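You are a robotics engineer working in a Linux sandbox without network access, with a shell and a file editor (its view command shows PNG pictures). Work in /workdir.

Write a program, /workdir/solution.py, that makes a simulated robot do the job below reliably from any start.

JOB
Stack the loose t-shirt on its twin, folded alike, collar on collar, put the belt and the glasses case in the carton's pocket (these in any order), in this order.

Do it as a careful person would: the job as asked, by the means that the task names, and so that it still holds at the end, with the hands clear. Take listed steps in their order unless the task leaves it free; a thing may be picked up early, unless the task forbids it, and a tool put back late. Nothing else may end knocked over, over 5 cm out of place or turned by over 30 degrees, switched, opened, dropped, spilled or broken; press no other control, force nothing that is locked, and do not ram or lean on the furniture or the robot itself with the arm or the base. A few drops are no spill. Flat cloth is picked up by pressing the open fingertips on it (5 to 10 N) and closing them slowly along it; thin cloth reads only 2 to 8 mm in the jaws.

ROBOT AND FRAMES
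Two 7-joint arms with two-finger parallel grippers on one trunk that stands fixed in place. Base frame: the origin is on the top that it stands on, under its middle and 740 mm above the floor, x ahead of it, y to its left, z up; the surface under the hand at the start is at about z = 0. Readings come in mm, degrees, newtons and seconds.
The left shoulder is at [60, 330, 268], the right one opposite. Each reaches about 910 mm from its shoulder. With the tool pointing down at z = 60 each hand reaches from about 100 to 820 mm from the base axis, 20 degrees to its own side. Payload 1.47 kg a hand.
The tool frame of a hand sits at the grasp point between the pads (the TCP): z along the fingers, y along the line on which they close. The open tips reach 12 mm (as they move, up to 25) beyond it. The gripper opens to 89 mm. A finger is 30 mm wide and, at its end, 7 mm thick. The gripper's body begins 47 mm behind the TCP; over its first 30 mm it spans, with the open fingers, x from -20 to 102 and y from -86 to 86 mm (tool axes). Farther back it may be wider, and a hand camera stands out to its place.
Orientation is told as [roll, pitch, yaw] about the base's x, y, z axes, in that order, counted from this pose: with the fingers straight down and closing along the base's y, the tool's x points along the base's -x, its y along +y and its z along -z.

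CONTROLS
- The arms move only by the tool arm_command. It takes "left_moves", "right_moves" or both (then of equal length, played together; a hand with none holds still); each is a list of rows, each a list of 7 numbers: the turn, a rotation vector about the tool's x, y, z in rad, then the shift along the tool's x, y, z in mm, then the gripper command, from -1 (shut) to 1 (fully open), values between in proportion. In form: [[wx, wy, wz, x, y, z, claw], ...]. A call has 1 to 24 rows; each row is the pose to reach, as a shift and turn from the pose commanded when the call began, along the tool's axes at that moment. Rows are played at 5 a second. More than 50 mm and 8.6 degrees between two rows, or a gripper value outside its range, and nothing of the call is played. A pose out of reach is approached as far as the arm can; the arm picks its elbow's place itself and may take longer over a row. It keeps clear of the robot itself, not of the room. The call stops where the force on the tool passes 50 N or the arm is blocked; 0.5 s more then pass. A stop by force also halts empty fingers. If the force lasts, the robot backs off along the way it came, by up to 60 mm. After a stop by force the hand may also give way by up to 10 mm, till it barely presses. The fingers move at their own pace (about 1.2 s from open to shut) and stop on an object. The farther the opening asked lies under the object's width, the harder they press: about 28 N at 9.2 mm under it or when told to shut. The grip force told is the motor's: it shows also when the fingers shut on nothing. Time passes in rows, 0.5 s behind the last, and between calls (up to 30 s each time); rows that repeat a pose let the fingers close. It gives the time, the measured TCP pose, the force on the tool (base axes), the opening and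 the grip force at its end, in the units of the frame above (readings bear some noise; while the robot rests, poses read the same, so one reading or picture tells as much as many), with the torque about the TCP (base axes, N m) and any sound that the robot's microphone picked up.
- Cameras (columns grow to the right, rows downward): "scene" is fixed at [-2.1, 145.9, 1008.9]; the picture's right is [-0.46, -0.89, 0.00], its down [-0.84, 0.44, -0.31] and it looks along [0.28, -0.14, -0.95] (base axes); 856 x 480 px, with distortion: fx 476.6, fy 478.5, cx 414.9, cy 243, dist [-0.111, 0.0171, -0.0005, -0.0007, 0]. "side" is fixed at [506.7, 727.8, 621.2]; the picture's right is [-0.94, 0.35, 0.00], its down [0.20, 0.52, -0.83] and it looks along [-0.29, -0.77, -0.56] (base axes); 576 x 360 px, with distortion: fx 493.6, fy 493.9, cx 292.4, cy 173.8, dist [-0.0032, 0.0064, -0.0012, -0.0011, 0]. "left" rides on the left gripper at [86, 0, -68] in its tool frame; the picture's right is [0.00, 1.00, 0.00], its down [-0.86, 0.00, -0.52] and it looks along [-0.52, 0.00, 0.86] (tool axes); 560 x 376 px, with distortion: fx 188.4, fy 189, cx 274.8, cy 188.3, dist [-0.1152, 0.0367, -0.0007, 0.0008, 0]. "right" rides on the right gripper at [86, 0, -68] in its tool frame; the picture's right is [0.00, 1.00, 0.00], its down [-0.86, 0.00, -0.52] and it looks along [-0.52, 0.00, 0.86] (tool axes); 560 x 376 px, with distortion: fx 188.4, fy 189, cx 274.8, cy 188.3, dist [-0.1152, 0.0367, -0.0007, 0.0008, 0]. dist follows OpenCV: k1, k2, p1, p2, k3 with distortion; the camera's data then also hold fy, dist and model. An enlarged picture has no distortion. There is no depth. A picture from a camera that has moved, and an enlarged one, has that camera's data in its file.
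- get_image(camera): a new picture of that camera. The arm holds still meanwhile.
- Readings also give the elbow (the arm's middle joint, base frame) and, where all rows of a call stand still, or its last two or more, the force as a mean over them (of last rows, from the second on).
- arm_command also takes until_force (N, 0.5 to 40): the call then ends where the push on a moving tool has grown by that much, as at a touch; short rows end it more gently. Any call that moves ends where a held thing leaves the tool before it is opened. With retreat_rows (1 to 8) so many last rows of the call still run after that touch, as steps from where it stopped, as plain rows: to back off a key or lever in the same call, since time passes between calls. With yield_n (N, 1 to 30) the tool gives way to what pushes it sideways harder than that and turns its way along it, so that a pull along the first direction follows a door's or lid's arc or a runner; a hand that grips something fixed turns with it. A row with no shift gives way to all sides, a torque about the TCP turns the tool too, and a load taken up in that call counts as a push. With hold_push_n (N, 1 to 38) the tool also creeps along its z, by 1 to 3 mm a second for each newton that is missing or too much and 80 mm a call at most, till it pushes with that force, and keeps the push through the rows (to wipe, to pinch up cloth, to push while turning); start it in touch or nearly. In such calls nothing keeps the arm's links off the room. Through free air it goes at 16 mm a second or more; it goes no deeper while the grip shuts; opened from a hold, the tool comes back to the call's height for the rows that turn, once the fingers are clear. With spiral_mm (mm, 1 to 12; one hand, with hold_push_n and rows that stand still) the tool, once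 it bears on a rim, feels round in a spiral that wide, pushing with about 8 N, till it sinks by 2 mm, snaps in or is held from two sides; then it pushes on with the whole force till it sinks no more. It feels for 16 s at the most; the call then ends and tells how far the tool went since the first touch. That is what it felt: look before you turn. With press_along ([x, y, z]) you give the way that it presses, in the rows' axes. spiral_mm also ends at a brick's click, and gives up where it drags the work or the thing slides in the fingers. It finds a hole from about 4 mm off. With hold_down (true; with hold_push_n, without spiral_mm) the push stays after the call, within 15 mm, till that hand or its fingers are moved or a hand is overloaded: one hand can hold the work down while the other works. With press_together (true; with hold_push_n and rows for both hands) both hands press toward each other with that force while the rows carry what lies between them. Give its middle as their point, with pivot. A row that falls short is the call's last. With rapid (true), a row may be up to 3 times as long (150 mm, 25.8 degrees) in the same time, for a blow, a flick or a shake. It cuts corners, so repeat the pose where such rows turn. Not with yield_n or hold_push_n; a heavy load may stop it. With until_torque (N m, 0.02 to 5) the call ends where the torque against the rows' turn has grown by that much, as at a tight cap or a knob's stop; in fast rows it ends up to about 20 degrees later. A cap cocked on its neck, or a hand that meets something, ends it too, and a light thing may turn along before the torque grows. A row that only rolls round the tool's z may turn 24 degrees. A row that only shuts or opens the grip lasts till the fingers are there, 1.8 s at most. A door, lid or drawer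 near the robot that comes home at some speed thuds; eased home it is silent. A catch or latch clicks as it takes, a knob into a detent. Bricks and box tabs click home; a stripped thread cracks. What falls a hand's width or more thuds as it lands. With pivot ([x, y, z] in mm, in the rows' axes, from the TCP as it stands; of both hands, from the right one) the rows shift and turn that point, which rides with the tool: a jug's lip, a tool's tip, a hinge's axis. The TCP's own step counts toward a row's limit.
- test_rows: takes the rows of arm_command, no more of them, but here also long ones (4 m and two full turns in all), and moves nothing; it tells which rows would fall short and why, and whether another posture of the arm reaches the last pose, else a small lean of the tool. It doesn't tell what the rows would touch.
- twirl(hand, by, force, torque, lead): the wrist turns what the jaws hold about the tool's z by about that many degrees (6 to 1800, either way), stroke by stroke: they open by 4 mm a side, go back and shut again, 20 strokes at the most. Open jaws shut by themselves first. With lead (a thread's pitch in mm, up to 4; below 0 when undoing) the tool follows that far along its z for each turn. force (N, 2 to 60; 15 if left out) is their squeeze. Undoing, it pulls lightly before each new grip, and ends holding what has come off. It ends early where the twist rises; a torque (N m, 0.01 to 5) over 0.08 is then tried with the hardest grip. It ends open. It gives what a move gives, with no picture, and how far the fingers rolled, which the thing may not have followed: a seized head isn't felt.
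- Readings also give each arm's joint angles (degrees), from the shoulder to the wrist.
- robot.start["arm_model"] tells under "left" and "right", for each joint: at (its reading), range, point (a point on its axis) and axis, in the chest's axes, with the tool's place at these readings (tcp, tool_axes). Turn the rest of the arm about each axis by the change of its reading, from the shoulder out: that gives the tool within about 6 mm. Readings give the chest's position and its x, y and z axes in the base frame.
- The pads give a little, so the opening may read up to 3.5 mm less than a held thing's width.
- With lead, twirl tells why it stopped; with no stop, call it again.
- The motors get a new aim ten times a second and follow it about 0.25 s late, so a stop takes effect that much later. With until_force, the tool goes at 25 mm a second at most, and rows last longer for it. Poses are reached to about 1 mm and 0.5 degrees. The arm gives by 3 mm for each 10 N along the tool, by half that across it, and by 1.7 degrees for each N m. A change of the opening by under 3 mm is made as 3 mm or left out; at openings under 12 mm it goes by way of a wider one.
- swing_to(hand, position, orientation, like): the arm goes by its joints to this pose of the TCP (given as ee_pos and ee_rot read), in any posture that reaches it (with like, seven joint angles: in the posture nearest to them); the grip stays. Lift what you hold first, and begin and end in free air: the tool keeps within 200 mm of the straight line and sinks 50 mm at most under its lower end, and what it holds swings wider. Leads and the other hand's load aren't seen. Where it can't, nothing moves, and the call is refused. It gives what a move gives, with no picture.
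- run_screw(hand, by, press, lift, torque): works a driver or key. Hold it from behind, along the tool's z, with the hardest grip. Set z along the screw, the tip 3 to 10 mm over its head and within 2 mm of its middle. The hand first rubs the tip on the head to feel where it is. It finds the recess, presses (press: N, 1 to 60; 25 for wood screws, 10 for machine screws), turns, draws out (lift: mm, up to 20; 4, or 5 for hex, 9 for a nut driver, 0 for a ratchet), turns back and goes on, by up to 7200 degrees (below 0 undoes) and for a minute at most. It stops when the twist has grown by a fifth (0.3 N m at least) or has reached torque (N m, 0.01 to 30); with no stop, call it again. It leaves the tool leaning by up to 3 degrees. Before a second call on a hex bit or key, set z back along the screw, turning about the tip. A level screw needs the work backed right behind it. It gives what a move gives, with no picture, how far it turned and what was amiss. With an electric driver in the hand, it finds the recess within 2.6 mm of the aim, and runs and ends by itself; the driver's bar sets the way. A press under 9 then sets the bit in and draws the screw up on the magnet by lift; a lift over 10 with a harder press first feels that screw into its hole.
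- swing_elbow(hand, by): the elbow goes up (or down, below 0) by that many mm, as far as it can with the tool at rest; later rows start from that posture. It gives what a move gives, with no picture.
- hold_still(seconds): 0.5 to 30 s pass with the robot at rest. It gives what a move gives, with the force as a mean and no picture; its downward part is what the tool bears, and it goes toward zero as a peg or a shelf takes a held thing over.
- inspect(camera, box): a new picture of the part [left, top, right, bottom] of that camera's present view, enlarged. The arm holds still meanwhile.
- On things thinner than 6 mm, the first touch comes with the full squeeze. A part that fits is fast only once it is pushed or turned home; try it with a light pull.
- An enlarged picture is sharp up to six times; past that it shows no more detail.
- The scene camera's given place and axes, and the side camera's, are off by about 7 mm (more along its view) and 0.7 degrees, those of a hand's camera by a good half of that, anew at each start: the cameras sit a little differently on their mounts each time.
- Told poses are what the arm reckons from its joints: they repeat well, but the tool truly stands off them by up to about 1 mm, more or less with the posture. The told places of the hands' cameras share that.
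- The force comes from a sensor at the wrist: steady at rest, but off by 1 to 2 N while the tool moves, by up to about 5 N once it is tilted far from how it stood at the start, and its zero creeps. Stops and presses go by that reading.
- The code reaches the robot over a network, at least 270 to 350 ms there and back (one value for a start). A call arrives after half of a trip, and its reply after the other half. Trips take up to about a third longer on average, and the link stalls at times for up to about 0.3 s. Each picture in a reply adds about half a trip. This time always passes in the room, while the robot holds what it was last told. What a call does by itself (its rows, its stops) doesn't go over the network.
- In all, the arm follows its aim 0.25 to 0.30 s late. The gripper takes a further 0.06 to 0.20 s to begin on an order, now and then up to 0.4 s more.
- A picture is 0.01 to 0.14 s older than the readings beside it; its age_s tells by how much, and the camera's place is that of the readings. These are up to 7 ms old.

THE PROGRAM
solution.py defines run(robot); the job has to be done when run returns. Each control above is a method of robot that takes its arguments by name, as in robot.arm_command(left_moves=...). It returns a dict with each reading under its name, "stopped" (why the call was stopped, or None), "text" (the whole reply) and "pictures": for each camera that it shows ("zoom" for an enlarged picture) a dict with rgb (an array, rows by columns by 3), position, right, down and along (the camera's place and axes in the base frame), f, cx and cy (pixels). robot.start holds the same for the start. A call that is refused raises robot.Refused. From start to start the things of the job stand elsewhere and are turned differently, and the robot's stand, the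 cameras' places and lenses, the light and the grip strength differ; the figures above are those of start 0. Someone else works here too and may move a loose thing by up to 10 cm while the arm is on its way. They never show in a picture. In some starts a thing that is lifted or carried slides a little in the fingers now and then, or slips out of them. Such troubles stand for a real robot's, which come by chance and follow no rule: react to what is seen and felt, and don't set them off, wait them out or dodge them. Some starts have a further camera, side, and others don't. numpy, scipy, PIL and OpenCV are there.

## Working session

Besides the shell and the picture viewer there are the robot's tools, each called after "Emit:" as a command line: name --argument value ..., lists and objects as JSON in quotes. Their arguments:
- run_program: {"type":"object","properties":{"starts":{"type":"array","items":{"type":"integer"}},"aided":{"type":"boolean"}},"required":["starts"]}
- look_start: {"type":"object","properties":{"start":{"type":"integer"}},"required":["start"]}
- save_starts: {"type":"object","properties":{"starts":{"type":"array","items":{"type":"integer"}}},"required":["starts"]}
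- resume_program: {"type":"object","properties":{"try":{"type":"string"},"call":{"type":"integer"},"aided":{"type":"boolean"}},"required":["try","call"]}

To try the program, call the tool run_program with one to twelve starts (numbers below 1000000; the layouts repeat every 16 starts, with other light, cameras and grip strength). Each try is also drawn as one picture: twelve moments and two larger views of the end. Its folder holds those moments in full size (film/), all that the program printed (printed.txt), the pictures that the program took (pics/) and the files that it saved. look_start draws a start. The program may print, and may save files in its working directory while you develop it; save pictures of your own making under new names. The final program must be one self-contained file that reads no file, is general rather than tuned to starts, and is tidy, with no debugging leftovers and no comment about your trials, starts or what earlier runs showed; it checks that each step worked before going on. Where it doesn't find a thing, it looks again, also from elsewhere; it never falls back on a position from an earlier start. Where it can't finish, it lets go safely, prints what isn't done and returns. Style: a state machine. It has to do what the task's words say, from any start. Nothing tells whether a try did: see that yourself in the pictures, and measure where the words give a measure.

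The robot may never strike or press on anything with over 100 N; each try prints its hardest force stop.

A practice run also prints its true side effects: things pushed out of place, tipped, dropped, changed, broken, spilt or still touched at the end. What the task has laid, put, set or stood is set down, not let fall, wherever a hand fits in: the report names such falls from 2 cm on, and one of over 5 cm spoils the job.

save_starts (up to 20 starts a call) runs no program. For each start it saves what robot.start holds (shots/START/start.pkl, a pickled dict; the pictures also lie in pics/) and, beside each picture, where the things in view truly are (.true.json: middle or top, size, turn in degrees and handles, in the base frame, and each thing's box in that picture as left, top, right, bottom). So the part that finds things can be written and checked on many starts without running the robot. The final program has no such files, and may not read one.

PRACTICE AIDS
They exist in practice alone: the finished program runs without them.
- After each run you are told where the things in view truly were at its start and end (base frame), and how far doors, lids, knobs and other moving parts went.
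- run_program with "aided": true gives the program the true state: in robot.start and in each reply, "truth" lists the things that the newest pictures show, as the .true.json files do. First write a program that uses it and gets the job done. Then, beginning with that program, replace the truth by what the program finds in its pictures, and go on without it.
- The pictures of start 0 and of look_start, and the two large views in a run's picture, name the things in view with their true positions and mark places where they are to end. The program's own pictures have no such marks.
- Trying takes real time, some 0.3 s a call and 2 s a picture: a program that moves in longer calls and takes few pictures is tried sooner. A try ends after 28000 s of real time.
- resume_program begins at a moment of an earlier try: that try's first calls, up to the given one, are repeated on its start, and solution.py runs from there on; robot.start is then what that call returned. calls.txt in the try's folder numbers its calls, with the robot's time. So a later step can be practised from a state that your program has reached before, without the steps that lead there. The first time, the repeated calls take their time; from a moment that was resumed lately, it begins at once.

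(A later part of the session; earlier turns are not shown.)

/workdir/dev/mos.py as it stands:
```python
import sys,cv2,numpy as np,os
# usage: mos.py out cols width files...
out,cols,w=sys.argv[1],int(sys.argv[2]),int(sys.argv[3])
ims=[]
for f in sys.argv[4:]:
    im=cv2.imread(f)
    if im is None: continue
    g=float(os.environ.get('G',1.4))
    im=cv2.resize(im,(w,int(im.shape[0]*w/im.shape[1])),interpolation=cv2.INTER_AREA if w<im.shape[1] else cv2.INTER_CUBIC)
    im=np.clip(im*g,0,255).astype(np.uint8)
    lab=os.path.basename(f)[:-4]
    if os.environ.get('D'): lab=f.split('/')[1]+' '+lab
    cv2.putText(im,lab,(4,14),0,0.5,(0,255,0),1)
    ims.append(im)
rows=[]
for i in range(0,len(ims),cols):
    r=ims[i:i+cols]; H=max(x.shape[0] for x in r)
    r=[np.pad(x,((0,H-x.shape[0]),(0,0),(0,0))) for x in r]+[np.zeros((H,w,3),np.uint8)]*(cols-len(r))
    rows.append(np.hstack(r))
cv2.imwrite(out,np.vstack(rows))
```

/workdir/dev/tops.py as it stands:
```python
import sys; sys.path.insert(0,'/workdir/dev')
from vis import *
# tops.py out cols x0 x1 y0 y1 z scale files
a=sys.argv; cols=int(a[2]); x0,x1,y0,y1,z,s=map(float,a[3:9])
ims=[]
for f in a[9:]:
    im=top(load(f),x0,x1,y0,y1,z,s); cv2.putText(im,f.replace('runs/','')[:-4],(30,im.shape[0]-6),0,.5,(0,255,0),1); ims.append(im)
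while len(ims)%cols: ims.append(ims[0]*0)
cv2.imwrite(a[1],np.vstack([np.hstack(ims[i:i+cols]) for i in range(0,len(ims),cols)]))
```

Emit:
run_program --starts '[0,16,32,48,8,1]' --aided true

```text
start 0: the program ran to its end; ended at 117 s after 37 calls; force stops 0; side effects: none; picture: runs/009_start0/film.png
truly, at the start (base frame, mm): yellow t-shirt middle [536.0, -81.0, 30.0], its own corners (two of the hem, then the upper outer ends) [[505.0, -103.0, 7.0], [533.0, -100.0, 1.0], [609.0, -153.0, 1.0], [488.0, 11.0, 1.0]], the middle of its top edge [573.0, -47.0, 1.0], 21% lying open; belt middle [129.0, 42.0, 13.0], turned -114.0 degrees; carton's pocket top [446.0, 108.0, 4.0], turned -88.0 degrees; glasses case middle [225.0, 121.0, 18.0], turned 17.0 degrees; returns carton middle [441.0, 227.0, 23.0], turned -88.0 degrees; folded yellow t-shirt middle [437.0, 269.0, 14.0], turned -88.0 degrees; scrap tray middle [378.0, 517.0, 20.0], turned -90.0 degrees
truly, at the end (base frame, mm): yellow t-shirt middle [390.0, -190.0, 9.0], its own corners (two of the hem, then the upper outer ends) [[587.0, -82.0, 20.0], [593.0, -151.0, 21.0], [305.0, -222.0, 14.0], [277.0, -152.0, 25.0]], the middle of its top edge [244.0, -244.0, 2.0], 47% lying open; belt middle [129.0, 42.0, 13.0], turned -114.0 degrees; carton's pocket top [446.0, 108.0, 4.0], turned -88.0 degrees; glasses case middle [225.0, 121.0, 18.0], turned 17.0 degrees; folded yellow t-shirt middle [437.0, 269.0, 14.0], turned -88.0 degrees; returns carton middle [441.0, 227.0, 23.0], turned -88.0 degrees; scrap tray middle [378.0, 517.0, 20.0], turned -90.0 degrees

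start 16: the program ran to its end; ended at 123 s after 34 calls; force stops 0; side effects: none; picture: runs/009_start16/film.png
truly, at the start (base frame, mm): yellow t-shirt middle [536.0, -81.0, 30.0], its own corners (two of the hem, then the upper outer ends) [[505.0, -103.0, 7.0], [533.0, -100.0, 1.0], [609.0, -153.0, 1.0], [488.0, 11.0, 1.0]], the middle of its top edge [573.0, -47.0, 1.0], 21% lying open; belt middle [129.0, 42.0, 13.0], turned -114.0 degrees; carton's pocket top [446.0, 108.0, 4.0], turned -88.0 degrees; glasses case middle [225.0, 121.0, 18.0], turned 17.0 degrees; folded yellow t-shirt middle [437.0, 269.0, 14.0], turned -88.0 degrees; returns carton middle [441.0, 227.0, 23.0], turned -88.0 degrees; scrap tray middle [378.0, 517.0, 20.0], turned -90.0 degrees; blue roller middle [398.0, 654.0, 40.0], turned -90.0 degrees
truly, at the end (base frame, mm): yellow t-shirt middle [399.0, -171.0, 13.0], its own corners (two of the hem, then the upper outer ends) [[564.0, -70.0, 20.0], [602.0, -143.0, 15.0], [337.0, -210.0, 10.0], [306.0, -179.0, 35.0]], the middle of its top edge [210.0, -224.0, 2.0], 38% lying open; belt middle [129.0, 42.0, 13.0], turned -114.0 degrees; carton's pocket top [446.0, 108.0, 4.0], turned -88.0 degrees; glasses case middle [225.0, 121.0, 18.0], turned 17.0 degrees; folded yellow t-shirt middle [437.0, 269.0, 14.0], turned -88.0 degrees; returns carton middle [441.0, 227.0, 23.0], turned -88.0 degrees; scrap tray middle [378.0, 517.0, 20.0], turned -90.0 degrees

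start 32: the program ran to its end; ended at 122 s after 37 calls; force stops 0; side effects: none; picture: runs/009_start32/film.png
truly, at the start (base frame, mm): yellow t-shirt middle [536.0, -81.0, 30.0], its own corners (two of the hem, then the upper outer ends) [[505.0, -103.0, 7.0], [533.0, -100.0, 1.0], [609.0, -153.0, 1.0], [488.0, 11.0, 1.0]], the middle of its top edge [573.0, -47.0, 1.0], 21% lying open; belt middle [129.0, 42.0, 13.0], turned -114.0 degrees; carton's pocket top [446.0, 108.0, 4.0], turned -88.0 degrees; glasses case middle [225.0, 121.0, 18.0], turned 17.0 degrees; returns carton middle [441.0, 227.0, 23.0], turned -88.0 degrees; folded yellow t-shirt middle [437.0, 269.0, 14.0], turned -88.0 degrees; little bottle middle [456.0, -501.0, 39.0], turned -120.0 degrees; little bottle middle [324.0, -497.0, 39.0], turned -45.0 degrees; soap middle [390.0, -525.0, 28.0], turned -82.0 degrees; little bottle middle [456.0, -565.0, 39.0], turned -95.0 degrees
truly, at the end (base frame, mm): yellow t-shirt middle [387.0, -180.0, 10.0], its own corners (two of the hem, then the upper outer ends) [[584.0, -64.0, 17.0], [584.0, -155.0, 12.0], [311.0, -226.0, 24.0], [252.0, -163.0, 40.0]], the middle of its top edge [215.0, -244.0, 3.0], 51% lying open; belt middle [129.0, 42.0, 13.0], turned -114.0 degrees; carton's pocket top [446.0, 108.0, 4.0], turned -88.0 degrees; glasses case middle [225.0, 121.0, 18.0], turned 17.0 degrees; folded yellow t-shirt middle [437.0, 269.0, 14.0], turned -88.0 degrees; returns carton middle [441.0, 227.0, 23.0], turned -88.0 degrees; scrap tray middle [378.0, 517.0, 20.0], turned -90.0 degrees

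start 48: the program ran to its end; ended at 120 s after 34 calls; force stops 0; side effects: none; picture: runs/009_start48/film.png
truly, at the start (base frame, mm): yellow t-shirt middle [536.0, -81.0, 30.0], its own corners (two of the hem, then the upper outer ends) [[505.0, -103.0, 7.0], [533.0, -100.0, 1.0], [609.0, -153.0, 1.0], [488.0, 11.0, 1.0]], the middle of its top edge [573.0, -47.0, 1.0], 21% lying open; belt middle [129.0, 42.0, 13.0], turned -114.0 degrees; carton's pocket top [446.0, 108.0, 4.0], turned -88.0 degrees; glasses case middle [225.0, 121.0, 18.0], turned 17.0 degrees; returns carton middle [441.0, 227.0, 23.0], turned -88.0 degrees; folded yellow t-shirt middle [437.0, 269.0, 14.0], turned -88.0 degrees; little bottle middle [324.0, -497.0, 39.0], turned -45.0 degrees
truly, at the end (base frame, mm): yellow t-shirt middle [397.0, -197.0, 11.0], its own corners (two of the hem, then the upper outer ends) [[568.0, -57.0, 14.0], [597.0, -150.0, 10.0], [339.0, -284.0, 26.0], [303.0, -168.0, 26.0]], the middle of its top edge [217.0, -251.0, 2.0], 43% lying open; belt middle [129.0, 42.0, 13.0], turned -114.0 degrees; carton's pocket top [446.0, 108.0, 4.0], turned -88.0 degrees; glasses case middle [225.0, 121.0, 18.0], turned 17.0 degrees; folded yellow t-shirt middle [437.0, 269.0, 14.0], turned -88.0 degrees; returns carton middle [441.0, 227.0, 23.0], turned -88.0 degrees; scrap tray middle [378.0, 517.0, 20.0], turned -90.0 degrees

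start 8: the program ran to its end; ended at 113 s after 34 calls; force stops 0; side effects: none; picture: runs/009_start8/film.png
truly, at the start (base frame, mm): yellow t-shirt middle [521.0, 205.0, 30.0], its own corners (two of the hem, then the upper outer ends) [[494.0, 179.0, 8.0], [521.0, 186.0, 1.0], [604.0, 144.0, 1.0], [461.0, 290.0, 1.0]], the middle of its top edge [553.0, 244.0, 1.0], 21% lying open; belt middle [141.0, 600.0, 13.0], turned 0.0 degrees; carton's pocket top [424.0, 409.0, 4.0], turned -91.0 degrees; glasses case middle [180.0, 440.0, 18.0], turned -99.0 degrees; little bottle middle [456.0, -201.0, 39.0], turned -120.0 degrees; little bottle middle [324.0, -197.0, 39.0], turned -45.0 degrees; soap middle [390.0, -225.0, 28.0], turned -82.0 degrees; little bottle middle [456.0, -265.0, 39.0], turned -95.0 degrees; nail brush middle [324.0, -265.0, 35.0], turned -96.0 degrees; scrap tray middle [378.0, 817.0, 20.0], turned -90.0 degrees; soap middle [390.0, -305.0, 28.0], turned -96.0 degrees; little bottle middle [456.0, -329.0, 39.0], turned -70.0 degrees; gift box middle [338.0, -265.0, 17.0], turned 0.0 degrees
truly, at the end (base frame, mm): yellow t-shirt middle [407.0, 106.0, 8.0], its own corners (two of the hem, then the upper outer ends) [[626.0, 173.0, 22.0], [627.0, 59.0, 20.0], [320.0, 70.0, 16.0], [307.0, 166.0, 18.0]], the middle of its top edge [212.0, 107.0, 2.0], 50% lying open; belt middle [141.0, 600.0, 13.0], turned 0.0 degrees; carton's pocket top [424.0, 409.0, 4.0], turned -91.0 degrees; glasses case middle [180.0, 440.0, 18.0], turned -99.0 degrees; returns carton middle [425.0, 528.0, 23.0], turned -91.0 degrees; folded yellow t-shirt middle [423.0, 571.0, 14.0], turned -91.0 degrees; scrap tray middle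 [378.0, 817.0, 20.0], turned -90.0 degrees

start 1: the program ran to its end; ended at 119 s after 36 calls; force stops 0; side effects: none; picture: runs/009_start1/film.png
truly, at the start (base frame, mm): yellow t-shirt middle [431.0, 84.0, 30.0], its own corners (two of the hem, then the upper outer ends) [[404.0, 58.0, 8.0], [431.0, 65.0, 1.0], [514.0, 22.0, 1.0], [372.0, 169.0, 1.0]], the middle of its top edge [463.0, 123.0, 1.0], 22% lying open; belt middle [192.0, 356.0, 13.0], turned -164.0 degrees; carton's pocket top [463.0, 307.0, 4.0], turned -92.0 degrees; glasses case middle [210.0, 522.0, 18.0], turned 22.0 degrees; thumb nut middle [311.0, 985.0, 70.0], turned -90.0 degrees; scrap tray middle [378.0, 717.0, 20.0], turned -90.0 degrees; guide bar middle [311.0, 985.0, 54.0], turned -90.0 degrees; blue roller middle [398.0, 854.0, 40.0], turned -90.0 degrees; blue roller middle [398.0, 906.0, 40.0], turned -90.0 degrees
truly, at the end (base frame, mm): yellow t-shirt middle [396.0, 16.0, 9.0], its own corners (two of the hem, then the upper outer ends) [[614.0, 88.0, 26.0], [612.0, -12.0, 17.0], [307.0, -49.0, 15.0], [278.0, 81.0, 15.0]], the middle of its top edge [212.0, 5.0, 10.0], 49% lying open; belt middle [192.0, 356.0, 13.0], turned -164.0 degrees; carton's pocket top [463.0, 307.0, 4.0], turned -92.0 degrees; glasses case middle [210.0, 522.0, 18.0], turned 22.0 degrees; returns carton middle [466.0, 426.0, 23.0], turned -92.0 degrees; folded yellow t-shirt middle [465.0, 469.0, 14.0], turned -92.0 degrees; scrap tray middle [378.0, 717.0, 20.0], turned -90.0 degrees
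```

```bash
cd /workdir && cat runs/009_start0/log.txt | cut -c1-260; python3 dev/tops.py v/a.png 4 150 750 -470 80 3 0.75 $(for s in 0 16 32 48; do ls runs/009_start$s/p*[abcd].pkl; done)
```

```text
1 swing t=3.5 w=2 l[381,183,255] F[0.0,0.2,-0.1] o88.8 j[34,-24,-8,136,-3,68,-17]
2 swing t=5.8 w=1 r[559,-212,225] F[-0.1,0.1,-0.2] o88.8 j[12,8,1,107,0,64,-77]
3 arm_c t=8.0 w=4 r[609,-161,34] F[0.2,0.1,0.1] o36.0 j[14,34,3,103,-2,43,-71]
4 push t=17.2 w=68 r[610,-160,28] F[-0.9,0.2,7.1] o7.5 j[14,35,3,103,-2,42,-71]
5 arm_c t=18.7 w=12 r[588,-250,49] F[0.2,0.5,-0.1] o7.5 j[6,26,3,113,-2,40,-80]
6 arm_c t=21.3 w=20 l[476,2,34] F[-0.1,0.0,0.3] o36.5 j[38,27,0,115,0,38,-7]
7 push t=26.2 w=54 l[477,1,26] F[-0.6,-0.3,6.4] o3.5 j[38,29,0,115,0,36,-7]
8 arm_c t=29.4 w=33 l[560,11,364] F[0.0,-0.3,-0.2] o3.5 j[29,28,5,57,-2,95,-56] r[560,-405,364] F[0.3,0.2,-0.5] o7.5 j[-5,6,-4,88,0,86,-99]
9 arm_c t=30.5 w=8 l[560,19,364] F[-0.1,-0.4,-0.3] o3.5 j[29,26,5,60,-2,94,-57] r[560,-413,363] F[0.1,0.6,-0.4] o7.5 j[-5,6,-5,87,1,86,-100]
10 arm_c t=31.6 w=7 l[560,27,364] F[-0.2,-1.1,-0.3] o3.5 j[28,25,5,62,-2,93,-58] r[559,-421,363] F[0.2,1.4,-0.3] o7.5 j[-6,6,-5,87,1,86,-101]
11 arm_c t=35.6 w=30 l[329,24,40] F[-0.3,-0.6,0.1] o3.2 j[38,9,10,142,-4,29,-39] r[329,-418,39] F[0.0,0.3,-0.2] o7.5 j[-10,-11,-9,167,-4,24,-105]
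12 arm_c t=38.1 w=15 l[330,24,160] F[-0.1,0.0,0.3] o30.5 j[37,-7,11,136,2,50,-43] r[330,-418,159] F[0.2,-0.1,0.1] o30.5 j[-11,-34,-7,159,-5,54,-104]
13 arm_c t=41.4 w=4 l[380,203,274] F[-0.2,0.0,0.0] o30.5 j[30,-26,-7,134,-3,72,-65] r[354,-197,411] F[-0.4,-0.6,-0.3] o88.8 j[-24,-50,29,124,22,86,0]
14 inspect right p014a [[[604, -95, 10], [558, -391, 9], [333, -413, 6], [343, 13, 6]], [452, -198, 6], [[558, -391, 9], [604, -95, 10], [324, 32, 11], [293, -411, 4]], 28, 0.64]
15 arm_c t=46.2 w=10 l[592,-108,33] F[-0.1,-0.1,0.2] o30.5 j[38,58,2,61,-2,61,-58] r[551,-375,34] F[0.2,-0.1,-0.1] o30.5 j[-24,24,19,123,-13,35,-77]
16 push t=55.7 w=61 l[592,-110,25] F[-1.0,-0.2,7.2] o5.2 j[38,59,2,61,-2,60,-58] r[552,-375,27] F[-0.2,0.2,6.4] o2.8 j[-24,25,18,123,-13,34,-77]
17 arm_c t=59.8 w=29 l[197,-111,483] F[-0.1,-0.3,-0.4] o2.5 j[58,6,17,67,-2,107,4] r[289,-365,484] F[0.4,0.2,-0.6] o2.8 j[-23,-36,7,104,4,114,-126]
18 arm_c t=64.0 w=25 l[533,9,33] F[-0.4,-0.3,0.4] o2.5 j[36,34,-2,104,2,42,-37] r[626,-244,34] F[0.0,0.3,-0.3] o2.8 j[-10,36,21,103,-18,44,-89]
19 arm_c t=66.9 w=11 l[533,10,103] F[-0.1,-0.1,0.1] o25.5 j[36,27,-2,102,1,51,-37] r[625,-244,103] F[0.3,0.0,-0.2] o25.5 j[-12,29,24,101,-14,52,-92]
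20 arm_c t=70.6 w=4 l[379,223,273] F[-0.4,0.2,-0.1] o25.5 j[30,-28,-9,136,-4,72,-47] r[346,-178,410] F[-0.2,-0.3,-1.0] o88.8 j[-15,-47,28,124,18,84,8]
21 inspect right p021b [[[537, 30, 2], [641, -252, 13], [372, -415, 1], [241, -46, 1]], [244, -244, 2], [[303, -403, 6], [639, -261, 16], [537, 30, 2], [186, -77, 18]], 35, 0.89]
frame 19.8 524.9 -313.5 [-218.8, -3.0] [191.0, 398.3] 319.7
flap (np.float64(-196.72400776006117), np.float64(291.75097384156743)) {'left': 134.24178260043894, 'right': 199.79887580871582}
22 arm_c t=75.2 w=4 l[618,-244,219] F[-0.4,0.0,0.0] o25.5 j[45,52,2,53,-2,46,0] r[392,-401,223] F[0.3,0.1,-0.1] o88.8 j[-19,-25,7,142,3,63,-35]
23 arm_c t=77.8 w=9 l[622,-248,34] F[-0.2,-0.2,0.3] o30.0 j[45,68,2,53,-2,32,1] r[392,-401,33] F[0.4,0.1,-0.3] o30.5 j[-20,0,7,156,0,24,-31]
24 push t=81.3 w=27 l[618,-263,28] F[-0.6,1.3,7.6] o2.8 j[46,72,2,47,-2,33,2] r[389,-389,28] F[-0.2,-1.8,7.8] o2.8 j[-18,0,8,157,0,22,-30]
25 arm_c t=85.4 w=33 l[581,-153,36] F[-0.4,-0.7,1.8] o2.8 j[42,62,2,53,-2,63,-2] r[325,-215,37] F[0.3,0.1,0.1] o2.8 j[-2,-11,28,166,12,24,-5]
26 arm_c t=88.2 w=15 l[580,-152,104] F[-0.3,-0.1,0.1] o25.5 j[42,56,2,53,-2,68,-2] r[325,-215,106] F[0.2,0.0,-0.1] o25.5 j[1,-26,24,162,15,43,-8]
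27 arm_c t=91.5 w=3 l[380,223,272] F[-0.1,-0.2,0.0] o25.5 j[27,-28,-7,136,-3,72,-24] r[346,-178,412] F[-0.1,-0.3,-0.5] o88.5 j[-6,-44,23,124,12,83,14]
28 inspect right p028c [[[548, 27, 2], [593, -151, 21], [305, -225, 14], [249, -44, 1]], [244, -245, 2], [[254, -342, 11], [622, -172, 3], [548, 27, 2], [193, -75, 17]], 34, 0.67]
flap (np.float64(162.7767868163939), np.float64(344.5535792013513)) {'left': 199.79887580871582, 'right': 19.798875808715824}
29 arm_c t=95.5 w=3 l[458,114,247] F[-0.2,-0.3,0.1] o25.5 j[27,-4,2,118,0,66,15] r[283,-129,318] F[-0.1,-0.2,-0.5] o88.5 j[27,-42,13,138,4,77,-63]
30 arm_c t=99.1 w=3 l[535,5,222] F[-0.2,0.0,0.0] o25.5 j[32,21,3,91,-1,68,55] r[220,-81,224] F[0.4,0.1,0.0] o88.5 j[57,-35,0,148,0,66,-142]
31 arm_c t=101.0 w=3 l[535,5,32] F[-0.3,-0.2,0.1] o29.5 j[32,35,3,103,-2,42,56] r[221,-81,33] F[0.1,0.2,0.1] o30.0 j[58,-7,0,164,0,23,-142]
32 push t=104.4 w=27 l[542,-10,25] F[-1.3,1.9,7.8] o4.0 j[33,38,3,99,-2,43,56] r[226,-93,27] F[-1.8,0.0,11.4] o5.5 j[56,-7,-2,166,-1,20,-144]
33 arm_c t=107.1 w=34 l[562,-70,36] F[-0.5,0.1,0.4] o4.0 j[36,46,3,82,-3,52,60] r[265,-204,37] F[0.3,0.3,0.6] o5.5 j[43,-20,-15,174,-12,26,-161]
34 arm_c t=109.5 w=23 l[561,-69,106] F[-0.4,0.0,0.2] o26.0 j[36,40,3,80,-2,60,59] r[264,-204,107] F[0.1,0.2,-0.3] o25.5 j[42,-38,-13,171,-11,48,-160]
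35 arm_c t=113.0 w=4 l[471,77,189] F[-0.3,-0.1,-0.2] o26.0 j[30,5,2,118,0,57,51] r[305,-191,260] F[0.2,0.1,-0.3] o57.5 j[19,-46,11,151,5,69,-75]
36 arm_c t=116.5 w=4 l[379,224,274] F[-0.2,-0.2,0.2] o26.0 j[23,-28,-4,136,-2,72,40] r[347,-177,413] F[0.1,-0.2,0.1] o88.8 j[-13,-46,27,123,17,84,9]
37 inspect right p037d [[[587, -82, 20], [593, -151, 21], [305, -222, 14], [277, -152, 25]], [244, -244, 2], [[253, -341, 11], [622, -172, 3], [578, -40, 5], [208, -173, 14]], 35, 0.47]
```

View /workdir/v/a.png

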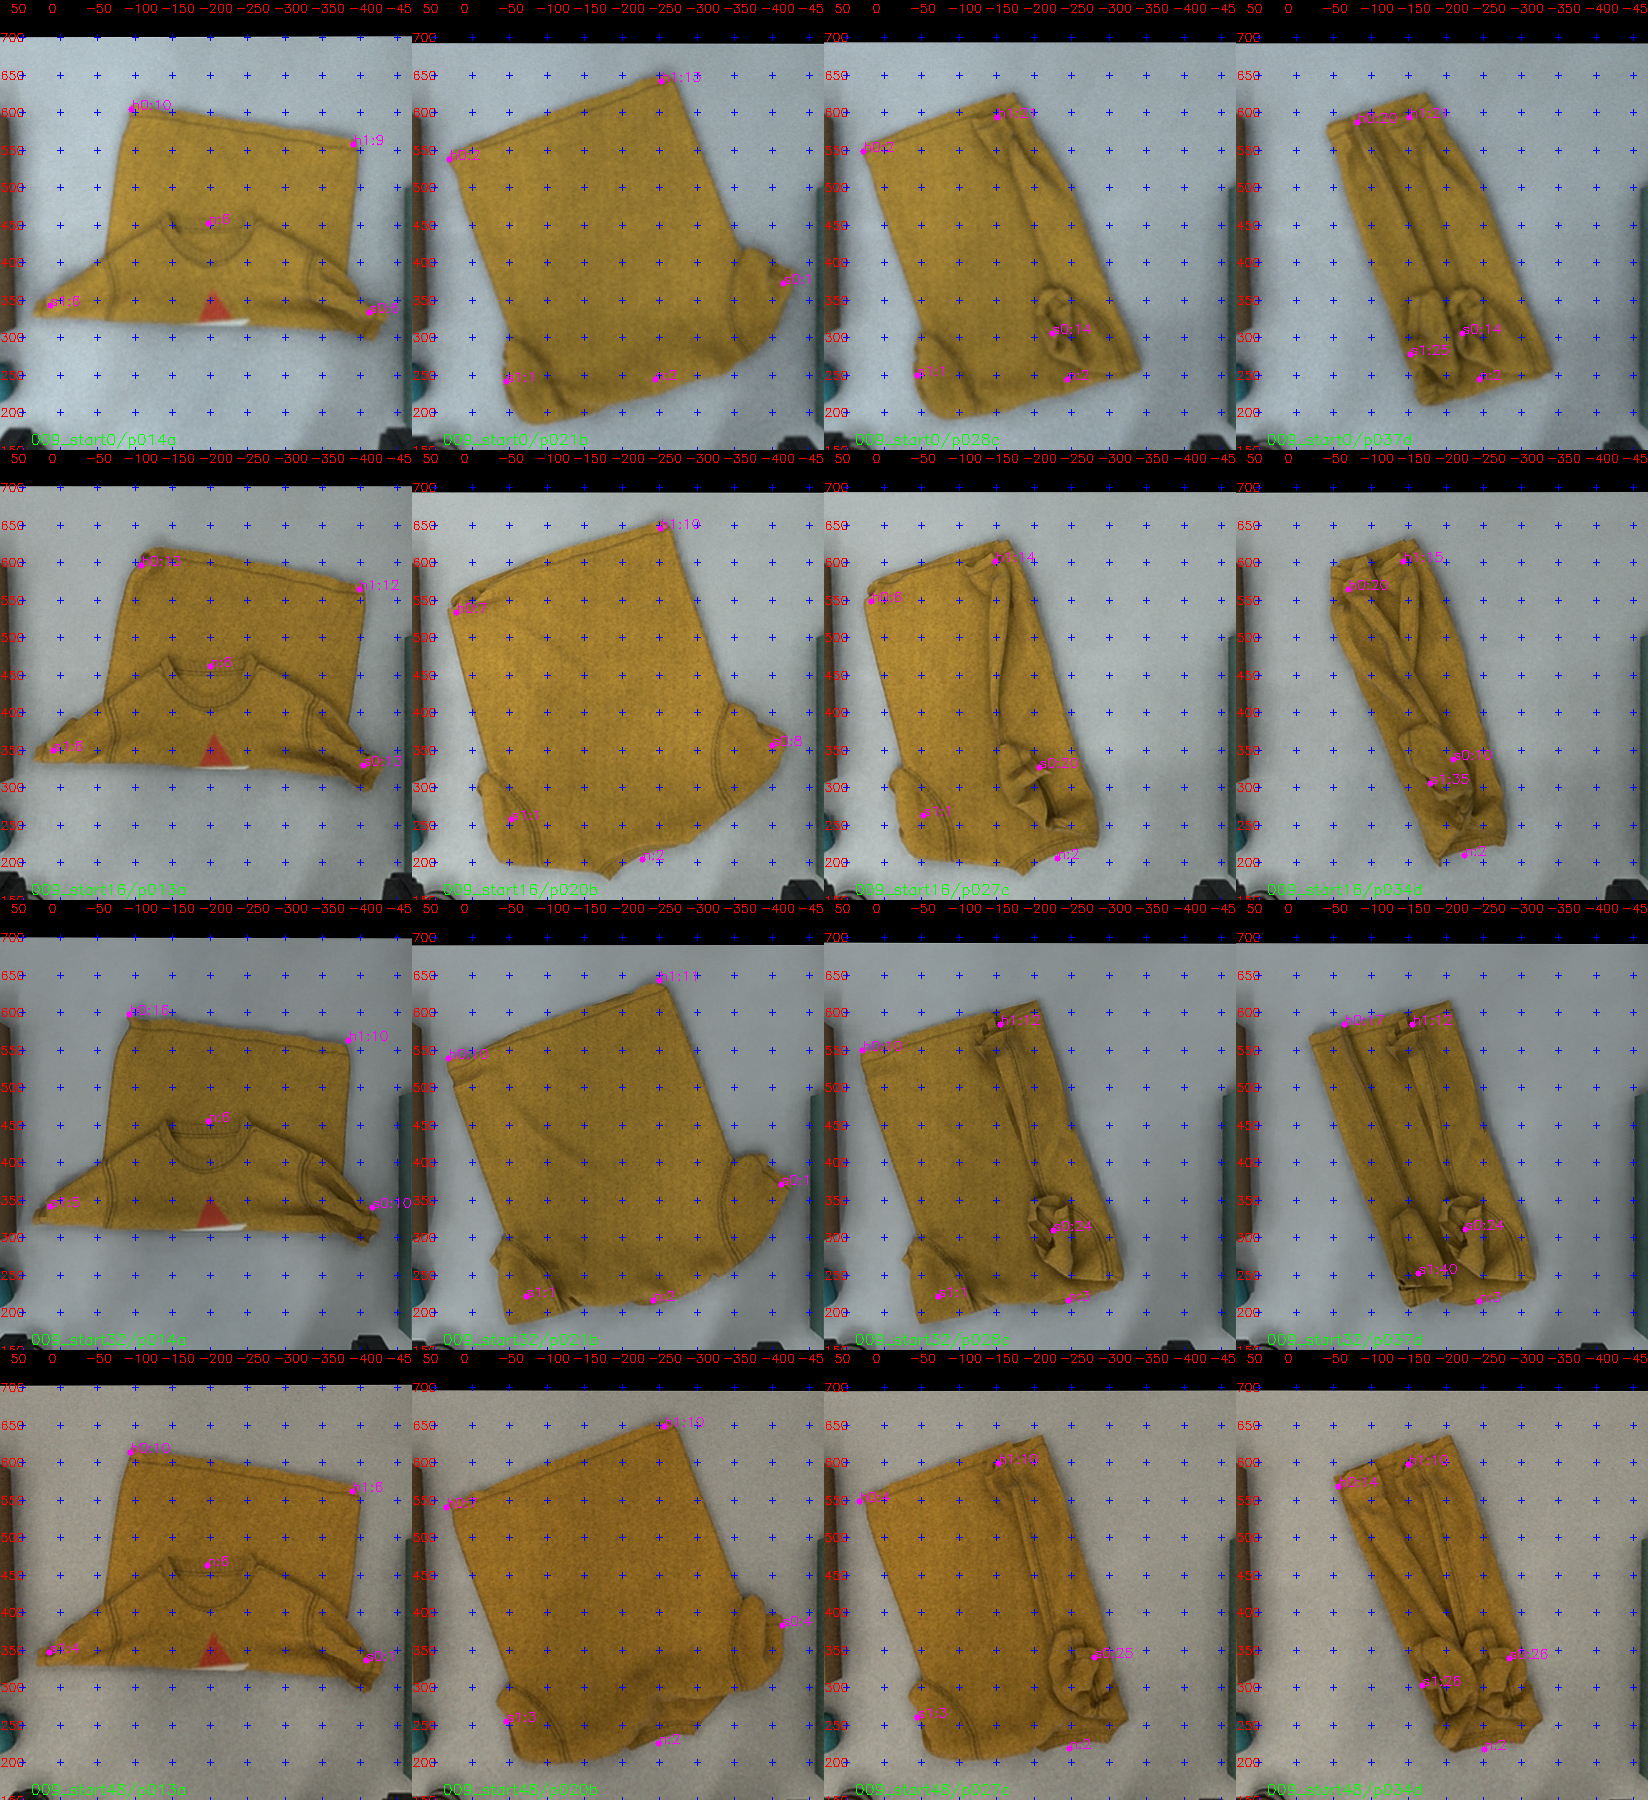

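```bash
cd /workdir && python3 dev/tops.py v/a.png 4 150 750 -230 380 3 0.7 $(for s in 8 1; do ls runs/009_start$s/p*[abcd].pkl; done); grep -h -E "frame|flap" runs/009_start*/log.txt | cut -c1-200
```

```text
frame 19.8 524.9 -313.5 [-218.8, -3.0] [191.0, 398.3] 319.7
flap (np.float64(-196.72400776006117), np.float64(291.75097384156743)) {'left': 134.24178260043894, 'right': 199.79887580871582}
flap (np.float64(162.7767868163939), np.float64(344.5535792013513)) {'left': 199.79887580871582, 'right': 19.798875808715824}
frame 6.6 624.1 -31.4 [-199.5, -3.0] [202.3, 406.8] 324.2
flap (np.float64(-164.86877574149815), np.float64(338.26855418693043)) {'left': 186.61602926254272, 'right': 186.61602926254272}
flap (np.float64(169.11927881909224), np.float64(351.2660557154892)) {'left': 186.61602926254272, 'right': 6.616029262542726}
frame 19.7 537.0 -299.9 [-214.2, -3.0] [199.8, 426.8] 330.4
flap (np.float64(-191.21196535966652), np.float64(323.0094134412115)) {'left': 135.36797224232913, 'right': -70.27457237243652}
flap (np.float64(174.02665745743946), np.float64(339.1852774767219)) {'left': 109.72542762756348, 'right': -70.27457237243652}
frame 19.8 517.4 -303.3 [-222.2, -3.0] [193.5, 399.9] 315.2
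flap (np.float64(-200.1896811173317), np.float64(293.33700436890496)) {'left': 134.03185510534166, 'right': 199.76447868347168}
flap (np.float64(171.7783010111611), np.float64(339.7630929504106)) {'left': 199.76447868347168, 'right': 19.764478683471683}
frame 20.4 523.7 -318.7 [-202.7, -3.0] [189.4, 400.7] 322.9
flap (np.float64(-164.45818270971637), np.float64(332.4085767209239)) {'left': 134.49642429885606, 'right': -69.56717109680176}
flap (np.float64(165.9832391853209), np.float64(329.92806379352584)) {'left': 110.43282890319824, 'right': -69.56717109680176}
frame 0.0 629.0 106.5 [-211.5, -3.0] [187.5, 405.0] 323.0
flap (np.float64(-179.50000000000003), np.float64(317.0)) {'left': 180.0, 'right': 180.0}
flap (np.float64(161.49999999999994), np.float64(353.0)) {'left': 180.0, 'right': 0.0}
```

View /workdir/v/a.png

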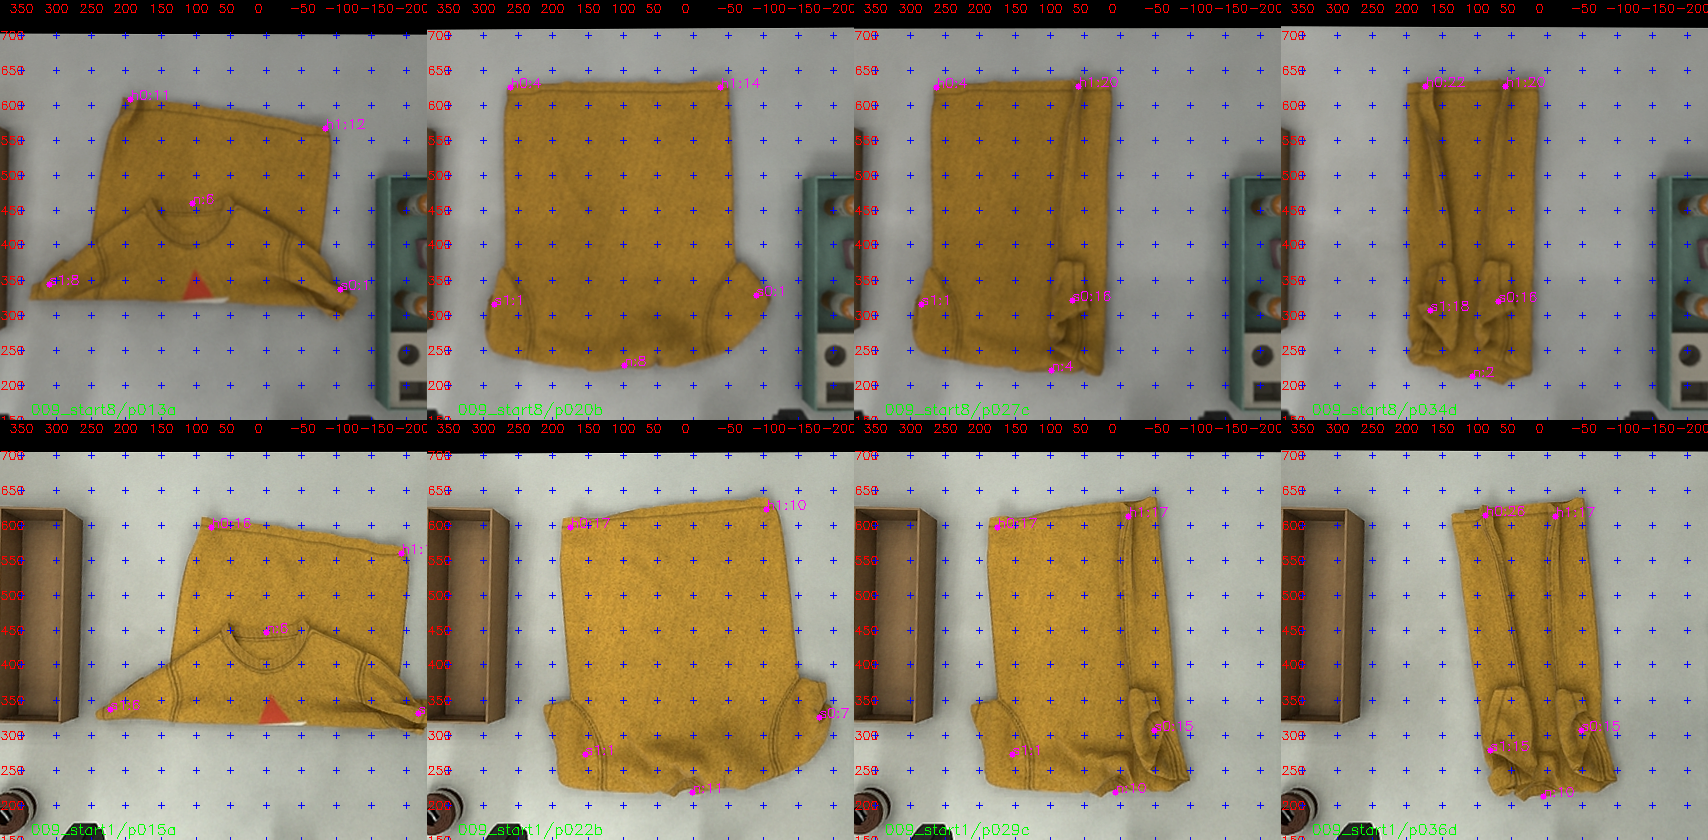

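```bash
cd /workdir && cat dev/e4.py | tail -40; ls runs/006_start64; cat dev/tops.py
```

```text
def run(robot):
    b=Bot(robot); v=startno()//16%4
    T=b.truth
    oc=np.array(T['yellow t-shirt']['own_corners'])[:,:2]
    B,A=oc[2],oc[3]
    ang=np.arctan2(*(A-B)[::-1])-np.arctan2(164,-121)
    M=np.array([[np.cos(ang),-np.sin(ang)],[np.sin(ang),np.cos(ang)]])
    ang=np.degrees(ang)
    pa=A+M@([-16,-9] if v==0 else [-4,2] if v==1 else [-4,0] if v==2 else [-30,-25]); pb=B+M@([-3,-12] if v==0 else [6,-8] if v==1 else [-12,-8] if v==2 else [-3,-5])
    ya=[30,135,135,45][v]; yb=[0,-90,-90,0][v]
    b.swing('left',[380,150,250],ori(ya+ang))
    b.swing('right',[pb[0]-50,pb[1]-50,220],ori(yb+ang))
    pinch(b,{'right':(pb,ori(yb+ang))})
    b.go('right',[pb[0]-20,pb[1]-70,50])
    pinch(b,{'left':(pa,ori(ya+ang))})
    yc=T["carton's pocket"]['top'][1]-305
    yl=[0,90,90,0][v]+25; yr=[0,-90,-90,0][v]
    b.path({'left':[([pa[0],pa[1],120],None),([470,yc+190,300],ori(yl,10,-30)),([470,yc+205,380],ori(yl,20,-30))],'right':[([pb[0]-40,pb[1]-80,120],None),([470,yc-190,300],ori(yr,10,0)),([470,yc-205,380],ori(yr,20,0))]})
    d=205
    for i in range(5):
        if b.force('left')[1]<-1: break
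        d+=8
        b.path({'left':[([470,yc+d,380],None)],'right':[([470,yc-d,380],None)]})
    b.look('scene','a_scene',[470,yc],100,260,380)
    d-=3
    W=[(620,350,30),(620,290,30),(480,170,20),(360,80,5),(270,45,0)]
    b.path({'left':[([x,yc+d,z],ori(yl,t,-30)) for x,z,t in W],'right':[([x,yc-d,z],ori(yr,t,0)) for x,z,t in W]})
    b.path({'left':[(None,None,30)]*2+[([270,yc+d,150],None)],'right':[(None,None,30)]*2+[([270,yc-d,150],None)]})
    b.path({'left':[([350,yc+450,400],ori(45),89)],'right':[([480,yc,380],rpy(0,28,-20),89)]})
    b.look('right','c_rz',[400,yc],250,270)
    b.go('right',[350,yc-350,400],ori(-60))
    b.look('scene','c_scene',[400,yc],250,270)
a.pkl
a.png
b.pkl
b.png
b2.pkl
b2.png
c.pkl
c.png
calls.txt
film
film.png
log.txt
pics
printed.txt
solution.py
import sys; sys.path.insert(0,'/workdir/dev')
from vis import *
# tops.py out cols x0 x1 y0 y1 z scale files
a=sys.argv; cols=int(a[2]); x0,x1,y0,y1,z,s=map(float,a[3:9])
ims=[]
for f in a[9:]:
    im=top(load(f),x0,x1,y0,y1,z,s); cv2.putText(im,f.replace('runs/','')[:-4],(30,im.shape[0]-6),0,.5,(0,255,0),1); ims.append(im)
while len(ims)%cols: ims.append(ims[0]*0)
cv2.imwrite(a[1],np.vstack([np.hstack(ims[i:i+cols]) for i in range(0,len(ims),cols)]))
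```

```bash
cd /workdir && python3 dev/mos.py v/b.png 2 800 runs/009_start0/film/*.png 2>/dev/null; ls runs/009_start0/film; cat runs/009_start0/calls.txt | head -20 | cut -c1-150
```

```text
00_0s.png
01_6s.png
02_26s.png
03_32s.png
04_46s.png
05_56s.png
06_71s.png
07_78s.png
08_91s.png
09_99s.png
10_113s.png
11_117s.png
1 3.5 s swing_to
2 5.8 s swing_to
3 8.0 s arm_command
4 17.2 s arm_command
5 18.7 s arm_command
6 21.3 s arm_command
7 26.2 s arm_command
8 29.4 s arm_command
9 30.5 s arm_command
10 31.6 s arm_command
11 35.6 s arm_command
12 38.1 s arm_command
13 41.4 s arm_command
14 41.7 s inspect
15 46.2 s arm_command
16 55.7 s arm_command
17 59.8 s arm_command
18 64.0 s arm_command
19 66.9 s arm_command
20 70.6 s arm_command
```

```bash
cd /workdir && tail -32 runs/006_start64/solution.py; python3 dev/mos.py v/b.png 4 450 runs/006_start*/c.png
```

```text
        else:
            yl,yr=180,-180
        b.go('right',[pr[0],pr[1]-50,200],ori(-90))
        b.path({'left':[([pl[0],pl[1]+30,200],ori(yl+a))],'right':[([pr[0],pr[1]-30,200],ori(yr+a))]})
        if v==6:
            b.path({h:[([*p,60],None,26),([*p,29.5],None,26),(None,None,13),(None,None,0),(None,None,0)] for h,p in(('left',pl),('right',pr))})
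        else:
            pinch(b,{'left':(pl,ori(yl+a)),'right':(pr,ori(yr+a))},op=[30,30,20,36][v],push=[7,2,2,7][v])
        mv=lambda dx,z: b.path({'left':[([*(pl+w*dx),z],None)],'right':[([*(pr+w*dx),z],None)]})
        mv(-30,100)
        b.look('side','b',[n[0],yc],150,200,100); b.look('scene','b2',[n[0],yc],150,200,100)
        mv(-110,150); mv(-200,60)
        b.path({h:[(None,None,30)]*2+[(b.cmd[h][0]+[30,0,120],None)] for h in HANDS})
        b.path({'left':[([350,yc+200,250],ori(90))],'right':[([400,yc-150,250],ori(-90))]})
    elif v==7:
        p=n-w*16
        b.go('right',[p[0],p[1],200],ori(-90))
        pinch(b,{'right':(p,ori(-90+a))},op=24,push=3)
        b.go('right',[p[0]-30,p[1],100])
        b.look('side','b',[n[0],yc],150,200,100); b.look('scene','b2',[n[0],yc],150,200,100)
        b.path({'right':[([p[0]-120,p[1],150],None),([p[0]-260,p[1],50],None),(None,None,30),(None,None,30),([p[0]-200,p[1],150],None)]})
    else:
        pl=oc[0]-u*22-w*8; pr=oc[1]+u*22-w*8
        b.go('right',[pr[0]-50,pr[1],200],ori(-90))
        pinch(b,{'left':(pl,ori(90+a)),'right':(pr,ori(-90+a))})
        d=np.linalg.norm(pl-pr)/2
        W=[(480,150,0),(400,350,10),(380,480,20)]+([(270,470,10),(270,400,10),(450,230,10),(560,120,5),(640,45,0)] if v==4 else [(620,470,40),(620,400,40),(450,230,15),(340,120,5),(240,45,0)])
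        for Wp in (W[:3],W[3:]):
            b.path({'left':[([x,yc+d,z],ori(90,t,-45)) for x,z,t in Wp],'right':[([x,yc-d,z],ori(-90,t,0)) for x,z,t in Wp]},strict=False)
            if len(Wp)==3: b.look('side','b',[380,yc],50,250,450); b.look('scene','b2',[380,yc],50,250,450)
        b.path({h:[(None,None,30)]*2+[(b.cmd[h][0]+[0,0,120],None)] for h in HANDS})
    overview(b,yc,'c')
```

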